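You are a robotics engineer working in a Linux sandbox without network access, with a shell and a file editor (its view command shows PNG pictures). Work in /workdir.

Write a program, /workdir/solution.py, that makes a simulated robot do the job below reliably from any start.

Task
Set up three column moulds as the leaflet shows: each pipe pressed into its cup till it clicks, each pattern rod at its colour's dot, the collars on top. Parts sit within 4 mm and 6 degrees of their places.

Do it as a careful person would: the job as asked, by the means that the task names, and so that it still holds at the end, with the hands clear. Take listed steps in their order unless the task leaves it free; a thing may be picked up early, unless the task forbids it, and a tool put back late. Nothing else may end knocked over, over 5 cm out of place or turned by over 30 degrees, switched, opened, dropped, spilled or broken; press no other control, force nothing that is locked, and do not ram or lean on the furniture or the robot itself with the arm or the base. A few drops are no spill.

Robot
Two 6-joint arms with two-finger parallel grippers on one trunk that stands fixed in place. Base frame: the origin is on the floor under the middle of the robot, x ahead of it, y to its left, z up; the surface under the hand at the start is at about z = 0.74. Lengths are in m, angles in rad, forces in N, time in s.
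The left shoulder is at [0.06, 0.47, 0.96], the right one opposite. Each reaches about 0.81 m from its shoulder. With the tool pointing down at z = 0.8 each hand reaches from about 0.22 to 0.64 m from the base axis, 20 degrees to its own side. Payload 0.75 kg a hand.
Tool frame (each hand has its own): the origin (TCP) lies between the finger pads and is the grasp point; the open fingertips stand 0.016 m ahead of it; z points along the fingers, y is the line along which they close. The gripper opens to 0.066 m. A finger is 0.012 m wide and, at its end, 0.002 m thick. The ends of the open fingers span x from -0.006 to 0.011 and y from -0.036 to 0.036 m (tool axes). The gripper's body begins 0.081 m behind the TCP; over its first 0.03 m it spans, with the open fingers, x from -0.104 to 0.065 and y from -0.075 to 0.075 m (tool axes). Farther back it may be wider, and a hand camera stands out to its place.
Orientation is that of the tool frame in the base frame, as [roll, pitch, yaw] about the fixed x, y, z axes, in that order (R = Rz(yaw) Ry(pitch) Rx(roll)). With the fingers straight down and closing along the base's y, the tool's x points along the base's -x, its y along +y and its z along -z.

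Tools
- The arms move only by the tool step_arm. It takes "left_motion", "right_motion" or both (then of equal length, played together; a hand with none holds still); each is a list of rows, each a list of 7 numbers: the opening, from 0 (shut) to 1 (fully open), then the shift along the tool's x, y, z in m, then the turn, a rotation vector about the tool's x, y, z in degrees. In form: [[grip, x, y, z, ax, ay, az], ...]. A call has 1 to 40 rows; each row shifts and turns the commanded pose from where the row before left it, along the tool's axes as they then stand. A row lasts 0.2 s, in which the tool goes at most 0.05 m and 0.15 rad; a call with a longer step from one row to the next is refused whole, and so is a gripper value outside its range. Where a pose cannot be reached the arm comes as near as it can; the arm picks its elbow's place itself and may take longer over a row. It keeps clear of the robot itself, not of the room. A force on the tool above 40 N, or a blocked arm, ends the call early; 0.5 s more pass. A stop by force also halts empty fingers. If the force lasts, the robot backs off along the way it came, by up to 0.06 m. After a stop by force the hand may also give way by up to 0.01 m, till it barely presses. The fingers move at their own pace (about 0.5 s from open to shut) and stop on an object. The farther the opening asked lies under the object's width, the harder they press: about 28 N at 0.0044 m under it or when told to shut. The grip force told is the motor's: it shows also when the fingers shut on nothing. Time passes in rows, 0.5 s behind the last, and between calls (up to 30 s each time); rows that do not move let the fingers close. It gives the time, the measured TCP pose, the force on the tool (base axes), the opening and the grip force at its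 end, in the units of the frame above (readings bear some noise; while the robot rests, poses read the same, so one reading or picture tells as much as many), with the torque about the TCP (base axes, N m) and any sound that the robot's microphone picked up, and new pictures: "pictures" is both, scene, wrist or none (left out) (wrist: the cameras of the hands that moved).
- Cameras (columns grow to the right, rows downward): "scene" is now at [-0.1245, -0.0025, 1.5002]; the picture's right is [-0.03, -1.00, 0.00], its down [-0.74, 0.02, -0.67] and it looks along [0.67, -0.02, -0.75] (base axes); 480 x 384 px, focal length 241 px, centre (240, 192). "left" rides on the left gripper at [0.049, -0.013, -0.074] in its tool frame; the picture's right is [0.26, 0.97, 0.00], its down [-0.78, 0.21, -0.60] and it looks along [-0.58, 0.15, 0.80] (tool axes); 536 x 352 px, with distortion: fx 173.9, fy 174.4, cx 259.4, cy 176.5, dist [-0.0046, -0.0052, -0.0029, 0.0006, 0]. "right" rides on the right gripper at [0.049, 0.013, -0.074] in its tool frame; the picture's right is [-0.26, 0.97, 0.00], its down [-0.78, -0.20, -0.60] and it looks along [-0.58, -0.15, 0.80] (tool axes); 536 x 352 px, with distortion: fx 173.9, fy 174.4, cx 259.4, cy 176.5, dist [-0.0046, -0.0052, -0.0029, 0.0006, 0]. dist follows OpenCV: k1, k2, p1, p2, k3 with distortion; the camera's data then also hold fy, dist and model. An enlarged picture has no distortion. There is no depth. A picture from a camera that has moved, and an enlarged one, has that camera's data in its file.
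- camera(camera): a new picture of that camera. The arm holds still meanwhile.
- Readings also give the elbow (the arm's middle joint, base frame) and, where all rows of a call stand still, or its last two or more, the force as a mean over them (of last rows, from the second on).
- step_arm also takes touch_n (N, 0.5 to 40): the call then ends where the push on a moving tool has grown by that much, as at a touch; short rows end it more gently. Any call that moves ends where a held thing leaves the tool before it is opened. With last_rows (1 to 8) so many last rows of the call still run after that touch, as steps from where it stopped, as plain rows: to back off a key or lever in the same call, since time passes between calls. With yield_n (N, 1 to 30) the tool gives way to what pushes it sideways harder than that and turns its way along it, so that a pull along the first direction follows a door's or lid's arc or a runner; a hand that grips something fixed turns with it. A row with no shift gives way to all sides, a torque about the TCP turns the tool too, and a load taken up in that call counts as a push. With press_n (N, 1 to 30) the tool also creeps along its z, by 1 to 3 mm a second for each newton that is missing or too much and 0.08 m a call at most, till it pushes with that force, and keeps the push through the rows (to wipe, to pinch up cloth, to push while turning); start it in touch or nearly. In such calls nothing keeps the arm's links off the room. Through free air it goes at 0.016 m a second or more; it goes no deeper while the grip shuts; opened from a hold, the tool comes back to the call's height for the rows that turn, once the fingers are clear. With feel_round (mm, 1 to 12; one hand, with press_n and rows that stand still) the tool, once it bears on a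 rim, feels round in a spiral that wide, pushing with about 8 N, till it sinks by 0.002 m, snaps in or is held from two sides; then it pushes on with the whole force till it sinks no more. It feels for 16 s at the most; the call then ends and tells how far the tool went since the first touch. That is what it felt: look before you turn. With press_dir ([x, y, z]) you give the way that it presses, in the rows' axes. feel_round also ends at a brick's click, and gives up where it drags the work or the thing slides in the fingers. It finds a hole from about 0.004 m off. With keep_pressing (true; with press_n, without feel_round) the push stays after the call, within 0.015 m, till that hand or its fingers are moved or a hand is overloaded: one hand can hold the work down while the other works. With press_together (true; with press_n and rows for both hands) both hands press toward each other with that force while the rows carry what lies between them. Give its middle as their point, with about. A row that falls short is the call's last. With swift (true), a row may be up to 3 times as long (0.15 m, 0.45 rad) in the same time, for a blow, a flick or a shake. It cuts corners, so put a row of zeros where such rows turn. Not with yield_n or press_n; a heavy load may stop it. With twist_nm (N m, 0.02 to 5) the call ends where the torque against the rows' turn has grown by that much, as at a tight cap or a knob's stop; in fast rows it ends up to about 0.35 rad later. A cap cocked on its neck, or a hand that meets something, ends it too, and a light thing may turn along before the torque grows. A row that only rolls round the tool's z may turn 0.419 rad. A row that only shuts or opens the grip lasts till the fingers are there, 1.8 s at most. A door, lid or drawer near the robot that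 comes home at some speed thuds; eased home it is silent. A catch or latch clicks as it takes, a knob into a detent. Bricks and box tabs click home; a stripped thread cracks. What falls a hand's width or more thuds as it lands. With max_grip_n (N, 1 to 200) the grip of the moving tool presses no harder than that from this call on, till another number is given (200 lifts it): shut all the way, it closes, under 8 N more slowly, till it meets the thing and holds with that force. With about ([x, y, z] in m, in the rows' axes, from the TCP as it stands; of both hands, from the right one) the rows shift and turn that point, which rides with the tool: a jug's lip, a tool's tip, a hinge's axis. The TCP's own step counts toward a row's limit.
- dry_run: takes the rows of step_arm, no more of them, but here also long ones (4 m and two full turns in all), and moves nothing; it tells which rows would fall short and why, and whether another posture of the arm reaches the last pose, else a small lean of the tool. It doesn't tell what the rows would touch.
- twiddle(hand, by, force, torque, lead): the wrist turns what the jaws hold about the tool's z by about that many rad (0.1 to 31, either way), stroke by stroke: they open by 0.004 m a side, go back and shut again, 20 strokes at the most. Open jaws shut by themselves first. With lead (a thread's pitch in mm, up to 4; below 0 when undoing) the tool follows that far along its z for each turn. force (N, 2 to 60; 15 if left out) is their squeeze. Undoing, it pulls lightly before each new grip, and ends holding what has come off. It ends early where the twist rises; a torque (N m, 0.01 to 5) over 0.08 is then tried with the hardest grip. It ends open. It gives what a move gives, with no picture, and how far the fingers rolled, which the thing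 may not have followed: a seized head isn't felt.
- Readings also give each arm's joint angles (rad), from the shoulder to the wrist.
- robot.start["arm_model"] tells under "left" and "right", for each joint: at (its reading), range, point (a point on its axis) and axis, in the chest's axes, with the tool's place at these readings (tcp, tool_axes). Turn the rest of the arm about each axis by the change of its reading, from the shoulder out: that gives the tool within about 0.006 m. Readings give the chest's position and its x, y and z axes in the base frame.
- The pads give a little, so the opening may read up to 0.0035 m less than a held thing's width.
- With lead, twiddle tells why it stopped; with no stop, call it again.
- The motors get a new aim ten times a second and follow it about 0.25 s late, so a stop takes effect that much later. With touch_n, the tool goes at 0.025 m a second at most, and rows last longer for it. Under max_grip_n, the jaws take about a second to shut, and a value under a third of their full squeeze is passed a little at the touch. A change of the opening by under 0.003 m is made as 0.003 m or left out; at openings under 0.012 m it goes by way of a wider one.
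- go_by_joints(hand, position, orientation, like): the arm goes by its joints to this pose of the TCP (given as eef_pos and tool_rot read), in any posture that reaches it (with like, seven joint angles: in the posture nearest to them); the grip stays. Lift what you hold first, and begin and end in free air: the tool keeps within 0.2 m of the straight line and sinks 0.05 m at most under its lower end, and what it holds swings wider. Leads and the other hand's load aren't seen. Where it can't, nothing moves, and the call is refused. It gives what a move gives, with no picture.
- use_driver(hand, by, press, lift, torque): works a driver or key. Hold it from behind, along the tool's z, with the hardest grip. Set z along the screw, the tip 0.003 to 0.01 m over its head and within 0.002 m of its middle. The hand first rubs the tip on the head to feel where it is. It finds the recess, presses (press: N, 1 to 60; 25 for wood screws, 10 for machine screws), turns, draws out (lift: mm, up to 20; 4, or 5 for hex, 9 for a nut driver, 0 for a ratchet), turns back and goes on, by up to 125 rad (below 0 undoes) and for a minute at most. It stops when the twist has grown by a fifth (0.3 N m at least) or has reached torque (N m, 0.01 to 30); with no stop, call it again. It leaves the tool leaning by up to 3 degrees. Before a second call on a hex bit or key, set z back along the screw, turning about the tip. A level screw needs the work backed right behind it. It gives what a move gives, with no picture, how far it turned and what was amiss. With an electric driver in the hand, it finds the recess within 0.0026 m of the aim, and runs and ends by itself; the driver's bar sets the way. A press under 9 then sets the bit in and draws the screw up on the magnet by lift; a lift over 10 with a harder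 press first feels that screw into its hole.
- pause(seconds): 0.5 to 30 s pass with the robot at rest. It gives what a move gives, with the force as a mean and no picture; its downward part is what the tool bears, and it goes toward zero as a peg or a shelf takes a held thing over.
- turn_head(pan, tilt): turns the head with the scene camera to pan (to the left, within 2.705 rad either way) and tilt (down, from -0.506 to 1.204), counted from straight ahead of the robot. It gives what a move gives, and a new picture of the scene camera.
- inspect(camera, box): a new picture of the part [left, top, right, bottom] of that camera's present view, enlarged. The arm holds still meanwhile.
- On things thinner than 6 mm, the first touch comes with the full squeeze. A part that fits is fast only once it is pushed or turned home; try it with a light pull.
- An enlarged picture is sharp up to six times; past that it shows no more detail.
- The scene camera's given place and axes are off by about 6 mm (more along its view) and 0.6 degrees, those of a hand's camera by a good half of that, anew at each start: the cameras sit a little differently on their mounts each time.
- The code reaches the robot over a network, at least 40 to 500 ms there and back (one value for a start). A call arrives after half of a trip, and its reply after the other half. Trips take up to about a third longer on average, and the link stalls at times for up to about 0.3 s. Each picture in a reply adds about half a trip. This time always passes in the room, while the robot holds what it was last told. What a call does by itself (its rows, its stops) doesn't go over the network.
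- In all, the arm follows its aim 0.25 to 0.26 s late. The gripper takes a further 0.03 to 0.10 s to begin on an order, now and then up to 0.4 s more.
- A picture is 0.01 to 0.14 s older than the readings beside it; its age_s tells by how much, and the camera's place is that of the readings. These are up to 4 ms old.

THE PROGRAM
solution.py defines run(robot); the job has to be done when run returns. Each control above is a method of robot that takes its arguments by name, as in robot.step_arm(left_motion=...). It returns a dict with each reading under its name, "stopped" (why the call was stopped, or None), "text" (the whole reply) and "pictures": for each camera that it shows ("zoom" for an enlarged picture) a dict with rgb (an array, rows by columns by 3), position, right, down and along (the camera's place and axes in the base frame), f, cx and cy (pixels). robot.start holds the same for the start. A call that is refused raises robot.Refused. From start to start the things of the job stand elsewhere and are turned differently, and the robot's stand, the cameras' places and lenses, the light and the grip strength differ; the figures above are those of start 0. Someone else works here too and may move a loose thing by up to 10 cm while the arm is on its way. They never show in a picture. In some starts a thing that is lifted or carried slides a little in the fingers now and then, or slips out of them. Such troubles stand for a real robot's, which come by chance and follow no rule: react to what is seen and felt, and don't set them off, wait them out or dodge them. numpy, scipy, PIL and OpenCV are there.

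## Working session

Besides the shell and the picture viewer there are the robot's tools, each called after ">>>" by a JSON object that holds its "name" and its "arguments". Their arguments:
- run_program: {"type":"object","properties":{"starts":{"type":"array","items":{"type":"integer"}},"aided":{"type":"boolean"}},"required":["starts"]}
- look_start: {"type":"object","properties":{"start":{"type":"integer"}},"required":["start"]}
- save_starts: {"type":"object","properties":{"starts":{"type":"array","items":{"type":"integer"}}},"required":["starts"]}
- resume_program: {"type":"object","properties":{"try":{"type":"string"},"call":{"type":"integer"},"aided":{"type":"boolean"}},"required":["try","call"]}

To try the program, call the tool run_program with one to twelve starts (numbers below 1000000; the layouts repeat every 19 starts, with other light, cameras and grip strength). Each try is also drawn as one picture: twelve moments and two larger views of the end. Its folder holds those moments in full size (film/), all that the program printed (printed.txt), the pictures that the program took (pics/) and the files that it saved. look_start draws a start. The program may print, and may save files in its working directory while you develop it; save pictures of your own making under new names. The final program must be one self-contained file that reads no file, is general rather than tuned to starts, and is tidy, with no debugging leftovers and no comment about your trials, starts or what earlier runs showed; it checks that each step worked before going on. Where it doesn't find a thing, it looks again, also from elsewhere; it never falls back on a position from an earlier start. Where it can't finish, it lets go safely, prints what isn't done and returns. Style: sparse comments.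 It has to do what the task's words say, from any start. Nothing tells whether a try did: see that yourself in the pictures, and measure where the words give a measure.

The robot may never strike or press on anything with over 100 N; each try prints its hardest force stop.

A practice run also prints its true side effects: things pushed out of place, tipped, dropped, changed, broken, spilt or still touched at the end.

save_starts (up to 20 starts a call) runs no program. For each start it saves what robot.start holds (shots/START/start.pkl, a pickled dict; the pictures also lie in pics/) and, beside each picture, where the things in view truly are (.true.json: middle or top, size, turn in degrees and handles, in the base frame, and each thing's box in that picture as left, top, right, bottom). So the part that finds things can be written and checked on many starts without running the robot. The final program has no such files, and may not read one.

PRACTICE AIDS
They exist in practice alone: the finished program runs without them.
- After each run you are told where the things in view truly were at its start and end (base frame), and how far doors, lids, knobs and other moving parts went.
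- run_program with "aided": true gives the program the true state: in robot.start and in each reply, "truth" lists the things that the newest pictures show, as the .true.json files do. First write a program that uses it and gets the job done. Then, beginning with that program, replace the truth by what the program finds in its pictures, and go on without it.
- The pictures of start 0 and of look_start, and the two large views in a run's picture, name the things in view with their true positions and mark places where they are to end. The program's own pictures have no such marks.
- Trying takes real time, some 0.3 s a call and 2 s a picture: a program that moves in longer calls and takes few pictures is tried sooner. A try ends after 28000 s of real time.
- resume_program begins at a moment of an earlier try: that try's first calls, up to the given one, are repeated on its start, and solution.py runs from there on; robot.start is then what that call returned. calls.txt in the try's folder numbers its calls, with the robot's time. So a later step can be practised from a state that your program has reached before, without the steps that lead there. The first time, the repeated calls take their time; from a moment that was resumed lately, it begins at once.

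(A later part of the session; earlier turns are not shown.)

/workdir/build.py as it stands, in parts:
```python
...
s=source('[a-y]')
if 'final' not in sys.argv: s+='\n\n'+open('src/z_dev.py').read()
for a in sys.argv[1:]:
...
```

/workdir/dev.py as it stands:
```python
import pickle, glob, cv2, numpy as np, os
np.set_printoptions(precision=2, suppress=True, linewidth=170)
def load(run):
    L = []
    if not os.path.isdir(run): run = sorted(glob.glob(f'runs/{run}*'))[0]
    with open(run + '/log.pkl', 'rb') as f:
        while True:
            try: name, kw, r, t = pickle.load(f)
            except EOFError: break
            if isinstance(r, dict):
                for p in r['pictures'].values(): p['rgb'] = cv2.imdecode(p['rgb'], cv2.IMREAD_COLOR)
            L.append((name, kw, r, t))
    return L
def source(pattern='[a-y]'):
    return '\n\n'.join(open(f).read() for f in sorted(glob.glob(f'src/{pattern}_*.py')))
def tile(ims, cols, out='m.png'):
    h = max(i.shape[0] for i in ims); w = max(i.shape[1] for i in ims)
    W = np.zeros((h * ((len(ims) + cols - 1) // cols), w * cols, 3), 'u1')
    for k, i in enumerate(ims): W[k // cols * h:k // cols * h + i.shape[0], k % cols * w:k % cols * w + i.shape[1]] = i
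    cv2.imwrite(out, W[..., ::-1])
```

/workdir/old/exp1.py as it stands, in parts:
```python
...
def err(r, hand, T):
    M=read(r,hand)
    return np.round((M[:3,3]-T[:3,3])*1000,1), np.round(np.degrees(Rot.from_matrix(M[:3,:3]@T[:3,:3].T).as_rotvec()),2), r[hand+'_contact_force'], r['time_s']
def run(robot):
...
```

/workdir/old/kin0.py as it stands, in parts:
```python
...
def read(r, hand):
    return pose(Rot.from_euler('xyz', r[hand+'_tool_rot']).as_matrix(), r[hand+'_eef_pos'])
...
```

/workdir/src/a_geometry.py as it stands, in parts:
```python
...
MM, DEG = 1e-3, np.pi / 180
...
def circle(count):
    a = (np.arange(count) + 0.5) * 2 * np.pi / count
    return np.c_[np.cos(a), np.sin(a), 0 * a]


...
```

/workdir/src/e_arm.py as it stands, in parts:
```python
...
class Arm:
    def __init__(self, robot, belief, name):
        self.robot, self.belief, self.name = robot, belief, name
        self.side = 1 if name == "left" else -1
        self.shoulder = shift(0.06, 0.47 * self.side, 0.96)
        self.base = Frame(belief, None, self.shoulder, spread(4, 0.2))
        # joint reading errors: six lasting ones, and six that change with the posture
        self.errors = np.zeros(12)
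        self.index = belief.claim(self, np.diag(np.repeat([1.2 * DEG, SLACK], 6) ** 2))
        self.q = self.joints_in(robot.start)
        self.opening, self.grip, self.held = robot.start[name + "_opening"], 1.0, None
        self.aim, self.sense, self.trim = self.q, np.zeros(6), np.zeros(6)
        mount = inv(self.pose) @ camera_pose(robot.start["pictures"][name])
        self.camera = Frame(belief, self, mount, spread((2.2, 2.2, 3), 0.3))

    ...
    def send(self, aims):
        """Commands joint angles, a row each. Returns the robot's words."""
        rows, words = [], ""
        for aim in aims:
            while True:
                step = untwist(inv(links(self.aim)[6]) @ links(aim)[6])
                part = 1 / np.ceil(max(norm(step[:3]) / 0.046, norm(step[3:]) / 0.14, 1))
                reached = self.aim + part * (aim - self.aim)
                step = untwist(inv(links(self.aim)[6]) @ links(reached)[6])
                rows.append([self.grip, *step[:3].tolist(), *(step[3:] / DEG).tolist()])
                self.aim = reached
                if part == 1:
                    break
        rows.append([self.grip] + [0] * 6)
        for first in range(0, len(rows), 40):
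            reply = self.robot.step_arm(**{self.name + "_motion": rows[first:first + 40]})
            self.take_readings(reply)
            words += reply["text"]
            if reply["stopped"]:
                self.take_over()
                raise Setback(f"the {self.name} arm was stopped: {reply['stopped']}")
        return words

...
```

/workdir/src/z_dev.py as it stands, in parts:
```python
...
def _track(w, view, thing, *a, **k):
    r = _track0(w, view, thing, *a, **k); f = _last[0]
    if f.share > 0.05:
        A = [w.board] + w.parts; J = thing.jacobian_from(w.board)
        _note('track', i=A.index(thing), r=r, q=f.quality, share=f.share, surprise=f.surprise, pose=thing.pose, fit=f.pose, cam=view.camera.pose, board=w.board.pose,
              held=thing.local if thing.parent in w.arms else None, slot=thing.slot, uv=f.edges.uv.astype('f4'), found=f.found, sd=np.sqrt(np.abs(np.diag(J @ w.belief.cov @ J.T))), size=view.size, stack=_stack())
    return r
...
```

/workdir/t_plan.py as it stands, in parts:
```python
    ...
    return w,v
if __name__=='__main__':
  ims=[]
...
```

```bash
cd /workdir && export OMP_NUM_THREADS=1 && cat > tr.py <<'E'
"""tr.py RUN [from to] : timeline;  tr.py RUN p N N N : overlays of the pictures of calls N"""
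from dev import *
import sys
exec(source('a'))
NAMES=['B','rr','rb','ry','k0','k1','k2','c0','c1','c2','p0','p1','p2']
def calls(run):
    C=[]
    for name,kw,r,t in load(run):
        if name[0]=='#': C[-1]['notes'].append((name[1:],kw))
        else: C.append(dict(name=name,kw=kw,r=r,t=t,notes=[]))
    return C
def f(v,n=1): return '('+' '.join('%.*f'%(n,x) for x in v)+')'
def describe(k):
    rel=inv(k['board'])@k['pose']; p=rel[:3,3]/MM; p[0]-=8
    if abs(p[0])<40 and abs(p[1])<125: p[1]=(p[1]+44)%88-44
    return '%s%s q%.2f s%.2f !%.1f %s tilt%s'%(NAMES[k['i']],{True:'+',False:'X',None:'?'}[k['r']],k['q'],k['share'],k['surprise'],f(p),f(rel[:2,2]/DEG))+(' hold%s ax%s'%(f(k['held'][:3,3]/MM),f(k['held'][:3,2],3)) if k['held'] is not None else '')
def picture(c,scale=1.5,text=''):
    p=list(c['r']['pictures'].values())[0]; im=cv2.resize(p['rgb'],None,fx=scale,fy=scale,interpolation=cv2.INTER_CUBIC)
    last={k['i']:k for n,k in c['notes'] if n=='track' and tuple(k['size'])==p['rgb'].shape[1::-1]}
    for k in last.values():
        for u,o in zip(k['uv'],k['found']): cv2.circle(im,tuple(((u+.5)*scale*16-8).astype(int)),13,((0,255,0) if k['r'] else (255,255,0)) if o else (255,0,255),-1,cv2.LINE_AA,4)
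    cv2.putText(im,text,(4,16),0,0.6,(255,255,0),1,cv2.LINE_AA); return im
if __name__=='__main__':
  C=calls(sys.argv[1])
  if len(sys.argv)>2 and sys.argv[2] in 'pP':
    N=[int(a) for a in sys.argv[3:]]
    if sys.argv[2]=='P':
        for c in C: c['notes']=[]
    tile([picture(C[n],1.5 if len(N)>2 else 2,str(n)) for n in N],2 if len(N)<7 else 3)
  else:
    a,b=(int(sys.argv[2]),int(sys.argv[3])) if len(sys.argv)>3 else (0,9999)
    for n,c in list(enumerate(C))[a:b+1]:
        r=c['r']; s=''
        if isinstance(r,str): print(n,c['name'],'REFUSED',r); continue
        if c['name']=='step_arm':
            h='left' if 'left_motion' in c['kw'] else 'right'; F=[k for m,k in c['notes'] if m=='follow']
            s='%s rows%d op%.1f F%s'%(h[0],len(c['kw'][h+'_motion']),r[h+'_opening']/MM,f(r[h+'_contact_force'],0))
            for k in F: s+=' %s move%s miss%s dq%s'%('>'.join(k['stack'][-3:]),f((k['Twant']-k['T0'])[:3,3]/MM),f((k['T']-k['Twant'])[:3,3]/MM),f((k['q']-k['want'])/MM,0))+(' f%d'%-k['k']['force'][2] if 'force' in k['k'] else '')
            if r['stopped']: s+=' STOP '+r['stopped'][:60]
            for line in r['text'].split('\n'):
                if any(w in line for w in('sound','click','thud','heard','short')): s+=' ['+line[:100]+']'
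        elif c['name'] in('camera','inspect'):
            T=[k for m,k in c['notes'] if m=='track']; last={k['i']:k for k in T}
            if not T: continue
            key=[k for k in last.values() if k['held'] is not None]
            if not key and 'pick' in T[0]['stack'] or 'release' in T[0]['stack'] or not key and 'fit' in T[0]['stack']: key=[k for k in T if k['i']][:1]
            s='   '+c['name'][0]+' '+' '.join(NAMES[i]+{True:'+',False:'X',None:'?'}[k['r']] for i,k in last.items() if k['r'] is not None or i==0)+' | '+'; '.join(describe(k) for k in key)
        else: s=c['name']
        print(n,s)
E
python3 tr.py 009_start6 0 200
```

```text
0 start
1 go_by_joints
2 l rows21 op66.0 F(2 1 2) _run_code>start>park move(-78.9 551.3 56.2) miss(-0.4 3.0 -1.3) dq(10 7 -1 2 -2 10)
3 go_by_joints
4 r rows10 op66.0 F(2 -1 1) _run_code>start>park move(-53.9 -286.8 14.6) miss(-0.3 1.9 -0.4) dq(8 -4 5 -3 -1 9)
5 turn_head
11    i B+ rr+ rb+ ry+ k0+ k1+ k2+ c0+ c1+ c2+ p0+ p1+ p2+ | 
12 l rows23 op66.0 F(-3 3 -1) start>look_out>travel move(60.4 -583.0 -48.7) miss(-3.1 -0.3 -2.8) dq(-5 -5 19 -2 -10 -2)
13    c B+ rr+ rb+ k1+ k2+ c0+ c1+ c2+ p0+ p1+ | 
14 l rows23 op66.0 F(2 1 1) look_out>travel>park move(-58.1 594.8 53.8) miss(1.6 -0.6 0.1) dq(-6 -1 0 1 -5 -7)
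15 r rows6 op66.0 F(-0 -1 2) start>look_out>travel move(60.3 116.8 -49.6) miss(0.6 1.0 0.9) dq(4 -2 -1 0 -1 -7)
16    c B+ rr+ rb+ ry+ k0+ k1+ k2+ c1+ c2+ p1+ | 
17 r rows10 op66.0 F(-2 -2 0) _run_code>pick>travel move(21.7 250.6 -188.4) miss(-0.4 -0.2 0.8) dq(-0 -5 4 1 -3 -3)
18    c B+ c2+ rb+ c0+ c1+ p1+ p2+ | c2+ q1.00 s1.00 !1.6 (-167.5 86.0 0.0) tilt(0.1 -0.0)
19 r rows4 op66.0 F(-2 -1 1) _run_code>pick>glide move(7.8 -0.5 -27.9) miss(1.7 0.6 -1.3) dq(0 5 -3 -5 -7 3)
20    c B+ c2+ c0+ c1+ p1+ p2X | c2+ q1.00 s1.00 !1.3 (-167.3 86.0 -0.2) tilt(0.1 0.0)
21    c B+ c2+ c0+ c1+ p1+ p2X | c2+ q1.00 s1.00 !0.5 (-167.2 85.9 -0.3) tilt(0.1 0.1)
22 r rows3 op66.0 F(0 0 2) _run_code>pick>glide move(-1.3 -0.9 -17.8) miss(-0.3 -0.3 -0.5) dq(0 3 -3 -1 6 0)
23    c B+ c2+ c0+ c1+ p1+ | c2+ q0.95 s1.00 !0.7 (-167.2 85.9 -0.4) tilt(0.1 0.1)
24 r rows3 op56.1 F(0 1 6)
25 r rows5 op56.1 F(0 0 -2) _run_code>pick>glide move(0.1 -0.0 30.0) miss(0.8 0.8 1.1) dq(-0 -1 -3 1 1 -0)
26    c c2+ B+ c0+ c1+ p1+ p2X | c2+ q0.97 s0.85 !0.8 (-166.4 86.2 30.0) tilt(-0.2 -0.5) hold(1.2 -0.1 25.4) ax(0.016 -0.001 -1.000)
27 r rows9 op56.1 F(-2 -0 1) fit>bring>travel move(166.6 2.1 11.0) miss(-1.3 -2.0 -4.7) dq(-2 6 5 -1 -4 -2)
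28    c c2+ B+ rb+ c0+ c1+ | c2+ q0.79 s0.85 !0.5 (-1.4 -2.3 36.0) tilt(0.8 0.5) hold(1.4 -0.1 25.4) ax(0.010 -0.001 -1.000)
29    i B+ rb+ c0+ c1+ c2+ | c2+ q0.84 s0.63 !1.8 (-2.1 0.0 36.6) tilt(1.4 0.7) hold(1.4 -0.0 25.0) ax(-0.002 -0.005 -1.000)
30 r rows3 op56.1 F(-1 -0 0) fit>line_up>glide move(1.7 -0.4 -15.0) miss(1.4 1.9 2.2) dq(2 -4 -1 1 -5 -1)
31    c c2+ B+ rb+ c0+ c1+ | c2+ q0.61 s0.86 !2.5 (0.9 1.6 23.9) tilt(-0.4 -0.1) hold(2.2 0.0 24.8) ax(-0.002 -0.004 -1.000)
32    i B+ rb+ c0+ c1+ c2+ | c2+ q0.71 s0.45 !0.6 (-2.0 -0.3 18.7) tilt(3.3 2.2) hold(4.7 -0.1 28.3) ax(-0.075 0.006 -0.997)
33 r rows4 op56.1 F(3 2 -2) fit>line_up>glide move(0.6 -0.9 3.2) miss(-0.9 0.8 0.4) dq(3 0 -2 -3 6 4)
34    c c2+ B+ rb+ c0+ c1+ | c2+ q0.59 s0.94 !1.7 (-4.5 -0.4 31.1) tilt(-2.2 -7.6) hold(7.8 0.6 19.0) ax(0.023 -0.101 -0.995)
35    i B+ rb+ c0+ c1+ c2+ | c2+ q0.62 s0.50 !1.2 (-2.5 0.9 18.9) tilt(3.6 -0.9) hold(8.0 0.4 33.3) ax(-0.124 -0.037 -0.992)
36 r rows3 op56.1 F(4 1 -2) fit>line_up>glide move(0.5 -0.4 2.8) miss(0.8 -0.7 -0.4) dq(-3 4 -6 4 5 -7)
37    c c2+ B+ rb+ c0+ | c2+ q0.57 s0.87 !0.7 (-2.3 -0.6 23.2) tilt(2.8 1.6) hold(10.3 1.8 30.7) ax(-0.173 -0.031 -0.984)
38    i B+ rb+ c0+ c1+ c2X | c2X q0.31 s0.58 !0.9 (-2.6 -0.8 22.8) tilt(2.9 1.6) hold(10.3 1.8 30.7) ax(-0.173 -0.031 -0.984)
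39 r rows3 op56.1 F(3 1 -2) fit>line_up>glide move(1.1 -0.2 -1.1) miss(0.4 -0.0 0.0) dq(-1 -1 3 0 -6 -3)
40    c c2X B+ rb+ c0+ | c2X q0.49 s0.92 !0.8 (0.5 -0.2 21.5) tilt(-0.0 -0.0) hold(10.3 1.8 30.7) ax(-0.173 -0.031 -0.984)
41    i B+ rb+ c0+ c1+ | c2? q0.45 s0.26 !1.6 (0.5 -0.0 21.5) tilt(-0.1 -0.0) hold(10.3 1.8 30.7) ax(-0.173 -0.031 -0.984)
42 r rows4 op56.1 F(-3 0 3) _run_code>fit>glide move(0.0 -0.0 -11.1) miss(-0.7 -1.4 -0.5) dq(0 0 1 -6 5 5)
43    c c2+ B+ rb+ c0+ | c2+ q0.68 s0.92 !1.7 (4.0 -0.1 19.9) tilt(-25.7 -8.6) hold(4.1 1.0 21.8) ax(0.313 0.025 -0.949)
44    i B+ rb+ c0+ c1+ | c2? q0.42 s0.15 !0.5 (4.1 0.0 19.6) tilt(-25.7 -8.6) hold(4.1 1.0 21.8) ax(0.313 0.025 -0.949)
45 r rows20 op56.1 F(-0 0 7) fit>line_up>glide move(5.8 2.6 -0.9) miss(5.8 1.0 8.3) dq(-3 -17 1 -1 -14 -0)
46    c c2+ B+ rb+ c0+ c1+ | c2+ q0.66 s0.92 !1.2 (6.6 0.8 29.8) tilt(-2.5 -1.4) hold(3.8 1.1 21.5) ax(0.337 0.021 -0.941)
47    i B+ c0+ c1+ | c2? q0.36 s0.42 !1.9 (6.2 1.7 29.7) tilt(-2.6 -1.4) hold(3.8 1.1 21.5) ax(0.337 0.020 -0.941)
48 r rows3 op56.1 F(-1 -1 8) fit>line_up>glide move(-3.5 -0.5 -2.9) miss(1.4 0.9 2.7) dq(-0 -9 7 2 -9 2)
49    c c2+ B+ rb+ c0+ c1+ | c2+ q0.63 s0.92 !1.5 (3.8 2.1 29.6) tilt(-0.8 -0.8) hold(3.4 1.1 21.6) ax(0.337 0.017 -0.941)
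50    i B+ c0+ c1+ | c2? q0.28 s0.41 !1.9 (4.2 1.2 30.1) tilt(-0.9 -0.7) hold(3.4 1.1 21.6) ax(0.337 0.017 -0.941)
51 r rows2 op56.1 F(2 1 6) fit>line_up>glide move(-2.5 -0.3 -4.4) miss(-2.4 -0.3 -2.9) dq(0 6 0 3 6 -1)
52    c c2+ B+ rb+ c0+ c1+ | c2+ q0.58 s0.94 !0.8 (-1.0 0.4 22.9) tilt(0.3 -0.3) hold(3.1 1.1 21.6) ax(0.341 0.014 -0.940)
53    i B+ c0+ c1+ c2+ | c2+ q0.75 s0.65 !0.5 (-2.7 -0.4 19.3) tilt(3.7 3.1) hold(4.0 0.8 25.4) ax(0.265 0.042 -0.963)
54 r rows6 op56.1 F(4 2 0) fit>line_up>glide move(1.2 -0.9 3.1) miss(-1.8 -0.7 -4.3) dq(1 18 -18 -3 18 -2)
55    c c2+ B+ rb+ c0+ c1+ | c2+ q0.78 s0.91 !0.2 (-0.1 -0.5 18.9) tilt(4.2 2.6) hold(2.4 0.4 23.4) ax(0.203 0.052 -0.978)
56    i B+ c0+ c1+ c2+ | c2+ q0.69 s0.45 !1.1 (-1.6 -0.5 17.8) tilt(4.4 2.3) hold(3.2 0.5 25.2) ax(0.201 0.046 -0.979)
57 r rows5 op56.1 F(5 2 -2) fit>line_up>glide move(-0.2 -0.6 4.4) miss(-1.8 0.4 -2.5) dq(2 1 7 1 -4 0)
58    c c2+ B+ rb+ c0+ c1+ | c2+ q0.81 s0.91 !1.5 (-0.7 0.7 19.6) tilt(-0.9 -1.2) hold(2.0 0.4 24.1) ax(0.231 0.036 -0.972)
59    i B+ rb+ c0+ c1+ c2+ | c2+ q0.63 s0.69 !0.4 (0.7 0.8 19.8) tilt(6.8 2.0) hold(1.3 0.6 24.6) ax(0.085 0.026 -0.996)
60 r rows6 op56.1 F(4 1 -1) fit>line_up>glide move(-3.7 -1.7 2.0) miss(0.8 -0.5 1.3) dq(-2 -7 9 1 -11 -1)
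61    c c2+ B+ rb+ c0+ c1+ | c2+ q0.85 s0.91 !0.9 (-1.9 -1.0 25.8) tilt(3.6 2.5) hold(4.2 1.4 21.6) ax(0.005 0.039 -0.999)
62    i B+ rb+ c0+ c1+ c2+ | c2+ q0.68 s0.56 !1.4 (-3.9 -0.6 16.2) tilt(11.4 3.6) hold(5.2 2.3 30.9) ax(-0.128 -0.003 -0.992)
63 r rows8 op56.1 F(4 1 -2) fit>line_up>glide move(-2.4 -1.4 6.1) miss(-0.1 -0.2 -0.5) dq(-0 -0 2 -1 -3 1)
64    c c2+ B+ rb+ c0+ c1+ | c2+ q0.58 s0.91 !2.1 (-1.6 -0.6 21.7) tilt(0.3 -0.2) hold(6.4 2.6 29.9) ax(-0.128 -0.008 -0.992)
65    i B+ rb+ c0+ c1+ | c2? q0.46 s0.36 !1.0 (-1.9 -0.6 21.7) tilt(0.3 -0.2) hold(6.4 2.6 29.9) ax(-0.128 -0.008 -0.992)
66 r rows2 op56.1 F(4 2 -1) fit>line_up>nudge move(1.6 0.5 0.2) miss(0.2 0.3 0.5) dq(0 -1 0 1 -0 2)
67    c c2+ B+ rb+ c0+ c1+ | c2+ q0.57 s0.90 !0.2 (-2.8 -1.5 23.5) tilt(3.7 2.1) hold(9.7 2.3 28.3) ax(-0.206 0.002 -0.978)
68    i B+ rb+ c0+ c1+ c2X | c2X q0.25 s0.72 !0.7 (-2.9 -1.2 23.3) tilt(3.6 2.1) hold(9.7 2.3 28.3) ax(-0.206 0.002 -0.978)
69 r rows5 op56.1 F(-2 -2 7) _run_code>fit>glide move(0.0 -0.0 -12.8) miss(-1.3 0.1 1.2) dq(3 -2 -2 -6 11 4)
70    c c2+ B+ rb+ c0+ | c2+ q0.86 s0.89 !0.5 (2.7 -0.2 17.6) tilt(-22.1 -4.6) hold(2.2 0.1 23.4) ax(0.262 0.090 -0.961)
71    i B+ rb+ c0+ c1+ | c2? q0.67 s0.19 !1.2 (2.8 -0.0 17.3) tilt(-22.1 -4.7) hold(2.2 0.1 23.4) ax(0.262 0.090 -0.961)
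72 r rows17 op56.1 F(-2 -2 5) fit>line_up>glide move(6.4 1.4 3.0) miss(4.0 2.6 4.9) dq(0 -7 -7 3 -9 1)
73    c c2+ B+ rb+ c0+ c1+ | c2+ q0.74 s0.91 !1.5 (4.0 2.2 27.0) tilt(-1.2 -0.8) hold(2.6 0.1 23.1) ax(0.269 0.089 -0.959)
74    i B+ rb+ c0+ c1+ | c2? q0.35 s0.44 !1.6 (4.0 2.0 27.1) tilt(-1.2 -0.7) hold(2.6 0.1 23.1) ax(0.269 0.089 -0.959)
75 r rows2 op56.1 F(-4 -3 3) fit>line_up>glide move(-3.5 -1.7 -5.8) miss(-1.0 -1.2 -2.0) dq(-0 6 -3 -3 6 -1)
76    c c2+ B+ rb+ c0+ c1+ | c2+ q0.77 s0.89 !0.3 (-1.2 -1.4 19.7) tilt(0.8 0.3) hold(2.6 0.2 23.0) ax(0.266 0.087 -0.960)
77    i B+ c0+ c1+ c2+ | c2+ q0.87 s0.38 !0.1 (-1.4 -0.1 18.9) tilt(13.5 2.4) hold(2.4 1.3 24.2) ax(0.051 0.025 -0.998)
78 r rows11 op56.1 F(4 2 -1) fit>line_up>glide move(-4.2 -1.0 4.1) miss(-1.2 -0.6 -1.3) dq(-1 -1 7 2 -5 1)
79    c c2+ B+ rb+ c0+ c1+ | c2+ q0.86 s0.91 !0.8 (-1.9 -1.1 21.4) tilt(2.5 1.0) hold(3.1 1.0 22.9) ax(0.009 0.025 -1.000)
80    i B+ rb+ c0+ c1+ c2+ | c2+ q0.82 s0.44 !0.8 (-1.5 -0.7 20.3) tilt(0.5 1.8) hold(2.8 0.8 23.9) ax(0.035 0.051 -0.998)
81 r rows2 op56.1 F(3 3 -2) fit>line_up>glide move(1.3 -0.0 1.2) miss(-0.2 1.5 -0.1) dq(3 3 -6 -2 4 2)
82    c c2+ B+ rb+ c0+ c1+ | c2+ q0.81 s0.90 !1.0 (-0.4 1.4 21.7) tilt(0.3 0.2) hold(3.0 0.8 23.5) ax(0.034 0.050 -0.998)
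83    i B+ rb+ c0+ c1+ c2+ | c2+ q0.81 s0.41 !0.7 (-1.2 -0.8 19.7) tilt(-2.2 5.7) hold(3.8 -0.6 25.3) ax(0.034 0.156 -0.987)
84 r rows4 op56.1 F(-3 -2 0) fit>line_up>glide move(2.2 -1.6 1.6) miss(0.2 0.7 -0.4) dq(1 3 -4 1 2 0)
85    c c2+ B+ rb+ c0+ c1+ | c2+ q0.66 s0.90 !3.3 (-1.1 0.8 24.0) tilt(-0.8 -0.3) hold(5.0 0.4 22.5) ax(0.052 0.159 -0.986)
86    i B+ rb+ c0+ c1+ | c2? q0.39 s0.36 !1.7 (1.4 2.3 19.8) tilt(-5.8 -0.2) hold(2.3 0.1 26.6) ax(0.128 0.199 -0.972)
87 r rows5 op56.1 F(-4 -1 1) fit>line_up>glide move(1.3 -2.3 1.1) miss(-0.5 0.4 -0.8) dq(1 2 -1 -0 1 -5)
88    c c2+ B+ c0+ c1+ | c2+ q0.87 s0.90 !0.8 (-1.4 -1.5 25.7) tilt(3.5 0.7) hold(4.5 -0.2 21.8) ax(0.073 0.186 -0.980)
89    i B+ rb+ c0+ c1+ c2X | c2X q0.34 s0.76 !0.8 (-1.0 -1.7 26.2) tilt(3.4 0.7) hold(4.5 -0.2 21.8) ax(0.073 0.186 -0.980)
90 r rows4 op56.1 F(3 1 -1) fit>line_up>glide move(-0.2 1.5 -4.3) miss(-0.4 0.9 1.6) dq(3 -7 8 -4 -7 5)
91    c c2+ B+ c0+ c1+ | c2+ q0.71 s0.90 !1.5 (-0.8 0.7 23.3) tilt(-0.2 0.1) hold(5.0 -0.1 21.5) ax(0.075 0.185 -0.980)
92    i B+ rb+ c0+ c1+ c2+ | c2+ q0.76 s0.32 !0.2 (0.3 2.4 18.8) tilt(-2.3 -1.2) hold(3.0 -0.0 26.1) ax(0.117 0.180 -0.977)
93 r rows3 op56.1 F(-3 -1 1) fit>line_up>glide move(0.8 -1.9 2.4) miss(0.0 -0.7 -1.6) dq(-3 3 0 4 -1 -7)
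94    c c2+ B+ c0+ c1+ | c2+ q0.87 s0.91 !1.7 (-0.9 -1.4 24.4) tilt(5.6 -0.5) hold(4.6 0.5 21.7) ax(0.038 0.136 -0.990)
95    i B+ rb+ c0+ c1+ c2+ | c2+ q0.79 s0.36 !0.7 (-1.0 -0.7 20.7) tilt(6.7 -0.2) hold(3.6 0.6 25.2) ax(0.019 0.130 -0.991)
96 r rows4 op56.1 F(-2 -1 12) _run_code>fit>glide move(-0.0 0.0 -10.2) miss(-0.6 0.3 6.0) dq(0 -9 -2 2 14 4)
97    c c2+ B+ c0+ c1+ | c2+ q0.79 s0.86 !1.7 (-1.2 -0.3 18.3) tilt(6.3 -2.3) hold(3.6 0.5 23.1) ax(0.045 0.103 -0.994)
98    i B+ rb+ c0+ c1+ c2+ | c2+ q0.60 s0.32 !3.2 (-0.9 0.1 17.3) tilt(6.5 -2.8) hold(3.1 0.5 24.3) ax(0.044 0.095 -0.994)
99 r rows4 op56.1 F(4 1 -1) fit>line_up>glide move(-1.7 1.0 4.9) miss(0.4 0.5 1.7) dq(2 -2 -2 -3 3 5)
100    c c2+ B+ rb+ c0+ c1+ | c2+ q0.87 s0.90 !1.1 (-1.9 -0.6 27.0) tilt(1.9 2.5) hold(5.8 0.9 20.7) ax(-0.004 0.118 -0.993)
101    i B+ rb+ c0+ c1+ c2X | c2X q0.47 s0.71 !1.0 (-1.7 -1.2 26.6) tilt(2.0 2.5) hold(5.8 0.9 20.7) ax(-0.004 0.118 -0.993)
102 r rows3 op56.1 F(2 1 1) fit>line_up>glide move(1.1 0.4 -4.9) miss(-0.5 1.5 0.9) dq(1 2 -7 4 9 3)
103    c c2+ B+ rb+ c0+ c1+ | c2+ q0.69 s0.91 !1.2 (-0.0 1.6 22.6) tilt(-13.3 -6.4) hold(5.3 0.6 20.5) ax(0.261 0.121 -0.958)
104    i B+ rb+ c0+ c1+ c2+ | c2+ q0.71 s0.40 !0.7 (2.0 4.0 18.9) tilt(-26.0 -12.4) hold(2.2 0.7 24.4) ax(0.505 0.112 -0.856)
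105 r rows20 op56.1 F(1 1 0) fit>line_up>glide move(-7.8 -6.7 46.7) miss(1.6 -0.3 -3.5) dq(-1 3 4 -3 -13 1)
106    c c2+ B+ rb+ c0+ c1+ p0+ | c2+ q0.74 s0.89 !1.0 (-3.5 -4.3 64.6) tilt(-20.7 -8.8) hold(-6.8 -0.3 20.9) ax(0.741 0.100 -0.664)
107    i B+ c0+ c1+ c2X | c2X q0.34 s0.78 !1.0 (-4.1 -4.2 65.4) tilt(-20.6 -8.8) hold(-6.8 -0.3 20.9) ax(0.741 0.100 -0.664)
108 r rows4 op56.1 F(0 -1 -1) fit>line_up>glide move(-14.7 -1.5 10.6) miss(0.1 0.3 5.7) dq(-1 -2 -15 6 15 2)
109    c c2+ B+ rr+ c0+ c1+ p0+ | c2+ q0.74 s0.92 !0.5 (-21.0 -6.0 80.8) tilt(-14.0 -6.0) hold(-6.7 -0.5 22.2) ax(0.705 0.107 -0.701)
110    i B+ c0+ c1+ c2X | c2X q0.29 s0.76 !0.8 (-20.8 -6.1 81.4) tilt(-14.1 -6.0) hold(-6.7 -0.5 22.2) ax(0.705 0.107 -0.701)
111 r rows4 op56.1 F(-4 -1 0) fit>line_up>glide move(0.1 -0.7 -5.4) miss(-2.9 0.3 -8.0) dq(4 12 8 -3 -3 -3)
112    c c2+ B+ rr+ c0+ c1+ p0+ | c2+ q0.70 s0.89 !0.5 (-24.0 -6.5 68.2) tilt(-13.3 -5.4) hold(-6.7 -0.6 22.1) ax(0.708 0.110 -0.697)
113    i B+ c0+ c1+ c2X | c2X q0.12 s0.73 !1.4 (-24.3 -6.8 67.6) tilt(-13.2 -5.3) hold(-6.7 -0.6 22.1) ax(0.708 0.110 -0.697)
114 r rows3 op56.1 F(1 1 -2) fit>line_up>glide move(3.1 0.0 8.6) miss(1.9 1.1 4.7) dq(-0 -14 7 1 -10 -1)
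115    c c2+ B+ rr+ c0+ c1+ p0+ | c2+ q0.76 s0.91 !0.5 (-18.6 -5.2 80.8) tilt(-14.7 -5.9) hold(-6.7 -0.7 22.0) ax(0.707 0.114 -0.698)
116    i B+ c0+ c1+ c2X | c2X q0.25 s0.77 !0.7 (-18.5 -5.8 81.1) tilt(-14.7 -5.9) hold(-6.7 -0.7 22.0) ax(0.707 0.114 -0.698)
117 r rows4 op56.1 F(1 0 0) fit>line_up>glide move(-2.0 -0.3 -4.1) miss(0.5 0.2 -2.7) dq(1 22 -35 -2 15 4)
118    c c2+ B+ rr+ c0+ c1+ p0+ | c2+ q0.70 s0.89 !0.4 (-20.4 -5.9 74.5) tilt(-13.8 -5.3) hold(-6.7 -0.7 21.9) ax(0.709 0.115 -0.696)
119    i B+ c0+ c1+ c2X | c2X q0.32 s0.73 !2.2 (-19.9 -5.6 74.4) tilt(-13.9 -5.3) hold(-6.7 -0.7 21.9) ax(0.709 0.115 -0.696)
120 r rows4 op56.1 F(2 0 -2) fit>line_up>glide move(-0.4 -0.1 3.1) miss(-0.8 0.7 0.7) dq(2 -23 42 -3 -24 -2)
121    c c2+ B+ rr+ c0+ c1+ p0+ | c2+ q0.77 s0.91 !0.9 (-21.3 -4.7 78.1) tilt(-13.6 -5.2) hold(-6.6 -0.7 22.2) ax(0.703 0.117 -0.702)
122    i B+ rb+ c0+ c1+ c2X | c2X q0.19 s0.76 !1.3 (-21.6 -5.0 78.1) tilt(-13.5 -5.2) hold(-6.6 -0.7 22.2) ax(0.703 0.117 -0.702)
123 r rows14 op56.1 F(-4 -2 -1) _run_code>fit>glide move(9.6 4.1 -36.8) miss(1.3 -1.3 -3.4) dq(-4 26 -39 3 19 6)
124    c c2+ B+ c0+ c1+ | c2+ q0.73 s0.91 !0.4 (-9.8 -1.7 37.5) tilt(-16.1 -6.2) hold(-6.6 -0.8 22.3) ax(0.700 0.118 -0.704)
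125    i B+ c0+ c1+ c2X | c2X q0.45 s0.83 !1.8 (-9.9 -1.3 37.9) tilt(-16.1 -6.3) hold(-6.6 -0.8 22.3) ax(0.700 0.118 -0.704)
```

```bash
cd /workdir && export OMP_NUM_THREADS=1 && python3 tr.py 009_start6 p 23 26 28 29 31 32
```

```text
(no output)
```

View /workdir/m.png

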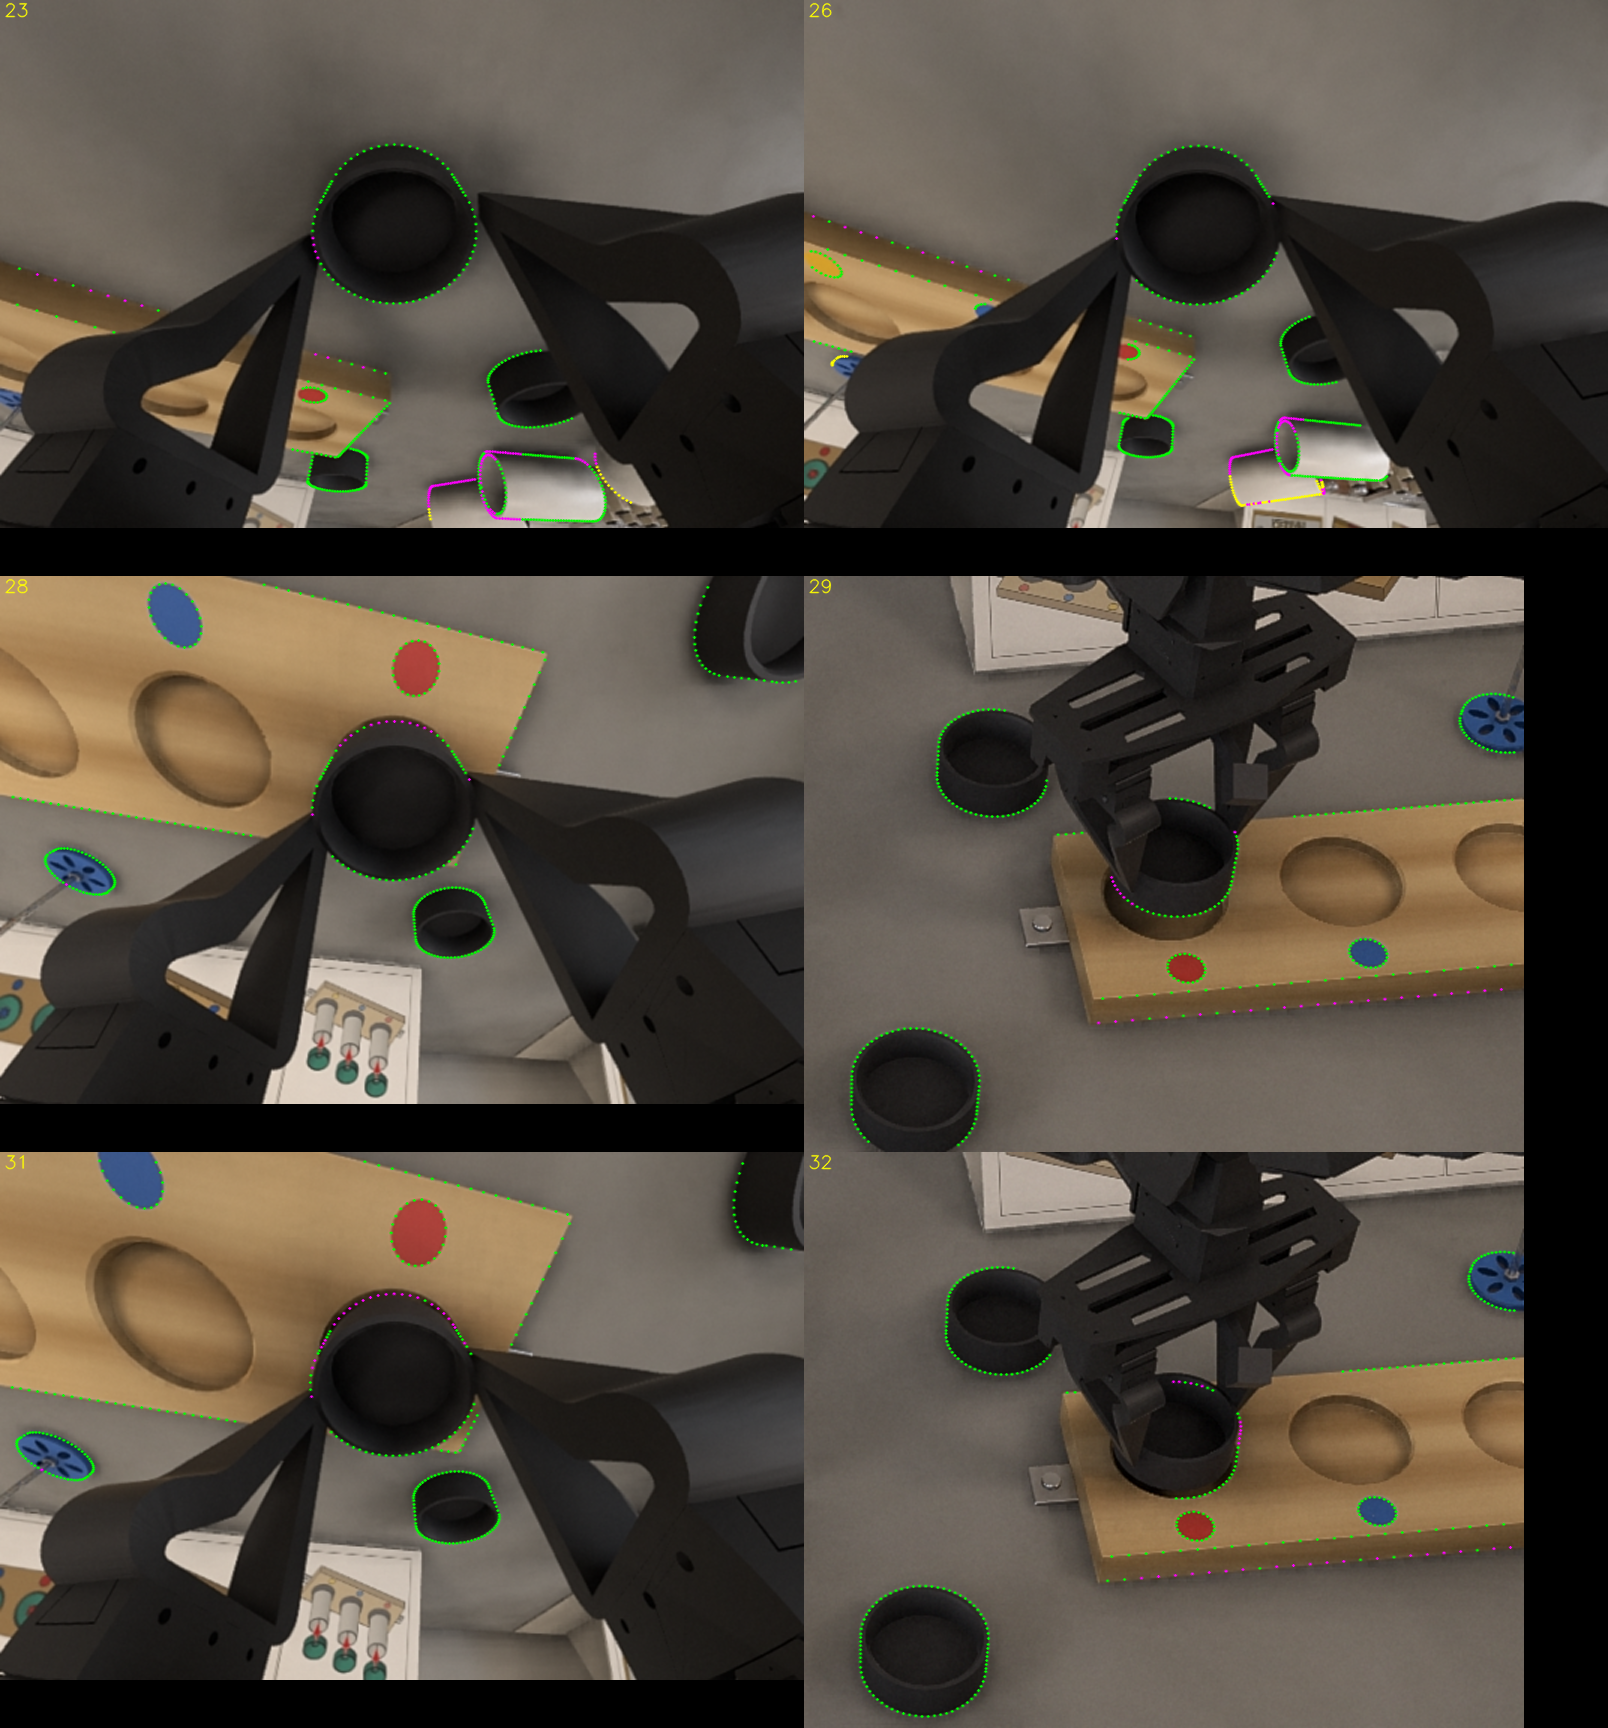

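```bash
cd /workdir && export OMP_NUM_THREADS=1 && python3 - <<'E'
s=open('src/z_dev.py').read()
s=s.replace("held=thing.local if","all=[t.pose for t in A], held=thing.local if")
open('src/z_dev.py','w').write(s)
s=open('tr.py').read()
s=s.replace("def describe(k):\n    rel=inv(k['board'])@k['pose'];","def describe(k,end):\n    rel=inv(end['board'])@(end['all'][k['i']] if 'all' in end else k['pose']);").replace("describe(k) for","describe(k,T[-1]) for")
s=s.replace("' hold%s ax%s'%(f(k['held'][:3,3]/MM),f(k['held'][:3,2],3))","' hold%s%s'%(f(k['held'][:3,3]/MM),f([np.degrees(np.arctan2(k['held'][0,2],-k['held'][2,2])),k['held'][1,2]/DEG]))")
s=s.replace("if k['r'] is not None or i==0)","if k['r'] is False or i==0)")
s=s.replace("s+=' %s move%s miss%s dq%s'%('>'.join(k['stack'][-3:]),f((k['Twant']-k['T0'])[:3,3]/MM),f((k['T']-k['Twant'])[:3,3]/MM),f((k['q']-k['want'])/MM,0))","s+=' %s move%s miss%s'%('>'.join(x for x in k['stack'][-2:] if x[0]!='_'),f((k['Twant']-k['T0'])[:3,3]/MM),f((k['T']-k['Twant'])[:3,3]/MM))")
open('tr.py','w').write(s)
E
python3 tr.py 009_start3 214 230; python3 - <<'E'
from tr import *
C=calls('009_start6'); D=calls('009_start3')
def g(c,box,k):
    p=list(c['r']['pictures'].values())[0]['rgb'][box[1]:box[3],box[0]:box[2]]
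    return (255*(cv2.resize(p,None,fx=k,fy=k,interpolation=cv2.INTER_CUBIC)/255.).clip(0,1)**0.5).astype('u1')
ims=[g(C[26],(190,70,340,220),4),g(C[31],(190,70,340,220),4),g(C[32],(170,120,320,270),4)]
N=[n for n,c in enumerate(D) if c['name']=='camera' and any(m=='track' and k['held'] is not None for m,k in c['notes'])]
print(N)
ims+=[g(D[n],(190,70,340,220),4) for n in (N[1],N[len(N)//2],N[-25])]
tile(ims,3)
E
```

```text
214    c B+ | c0+ q0.74 s0.97 !0.6 (0.2 3.3 25.0) tilt(-0.4 0.1) hold(19.1 1.0 10.9)(-12.3 -0.6)
215    i B+ | c0? q0.27 s0.42 !0.8 (-0.3 3.4 24.3) tilt(-0.3 0.1) hold(19.1 1.0 10.9)(-12.3 -0.6)
216 r rows2 op56.7 F(-9 4 25) line_up>glide move(0.4 -3.4 -2.9) miss(-1.0 3.1 2.3)
217    c B+ | c0+ q0.71 s0.97 !0.6 (-1.0 3.0 23.9) tilt(-0.3 0.3) hold(19.1 1.0 10.8)(-12.1 -0.6)
218    i B+ | c0? q0.24 s0.42 !1.0 (-0.4 3.3 24.3) tilt(-0.4 0.2) hold(19.1 1.0 10.8)(-12.1 -0.6)
219 r rows2 op56.7 F(-10 5 29) line_up>glide move(0.5 -3.4 -3.0) miss(-0.0 3.7 3.1)
220    c B+ | c0+ q0.71 s0.97 !0.6 (-0.1 3.7 24.7) tilt(-0.4 -0.3) hold(19.1 1.0 10.7)(-12.0 -0.7)
221    i B+ | c0? q0.27 s0.42 !0.7 (-0.4 3.3 24.4) tilt(-0.3 -0.2) hold(19.1 1.0 10.7)(-12.0 -0.7)
222 r rows2 op56.7 F(-16 2 25) line_up>glide move(0.5 -3.3 -2.9) miss(-0.6 3.6 2.6)
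223    c B+ | c0+ q0.70 s0.97 !0.7 (-0.7 3.6 24.1) tilt(-0.0 0.1) hold(19.2 1.0 10.7)(-11.7 -0.7)
224    i B+ | c0? q0.30 s0.42 !0.5 (-0.4 3.3 24.5) tilt(-0.1 0.2) hold(19.2 1.0 10.7)(-11.7 -0.7)
225 r rows2 op56.7 F(-10 5 32) line_up>glide move(0.5 -3.3 -3.0) miss(-0.3 2.7 3.3)
226    c B+ | c0+ q0.66 s0.97 !1.0 (-0.3 2.8 24.9) tilt(-0.4 0.2) hold(19.2 1.1 10.6)(-11.2 -0.7)
227    i B+ | c0? q0.29 s0.44 !1.0 (-0.4 3.2 24.5) tilt(-0.4 0.2) hold(19.2 1.1 10.6)(-11.2 -0.7)
228 r rows5 op56.7 F(-2 -0 4) STOP stopped in row 4 (right hand): the force on the tool passed 
229 go_by_joints
[26, 28, 31, 34, 37, 40, 43, 46, 49, 52, 55, 58, 75, 77, 80, 83, 86, 89, 92, 95, 98, 101, 104, 107, 110, 113, 116, 119, 122, 125, 128, 131, 134, 137, 140, 143, 146, 149, 152, 155, 158, 173, 175, 178, 181, 184, 187, 190, 193, 196, 199, 202, 205, 208, 211, 214, 217, 220, 223, 226]
```

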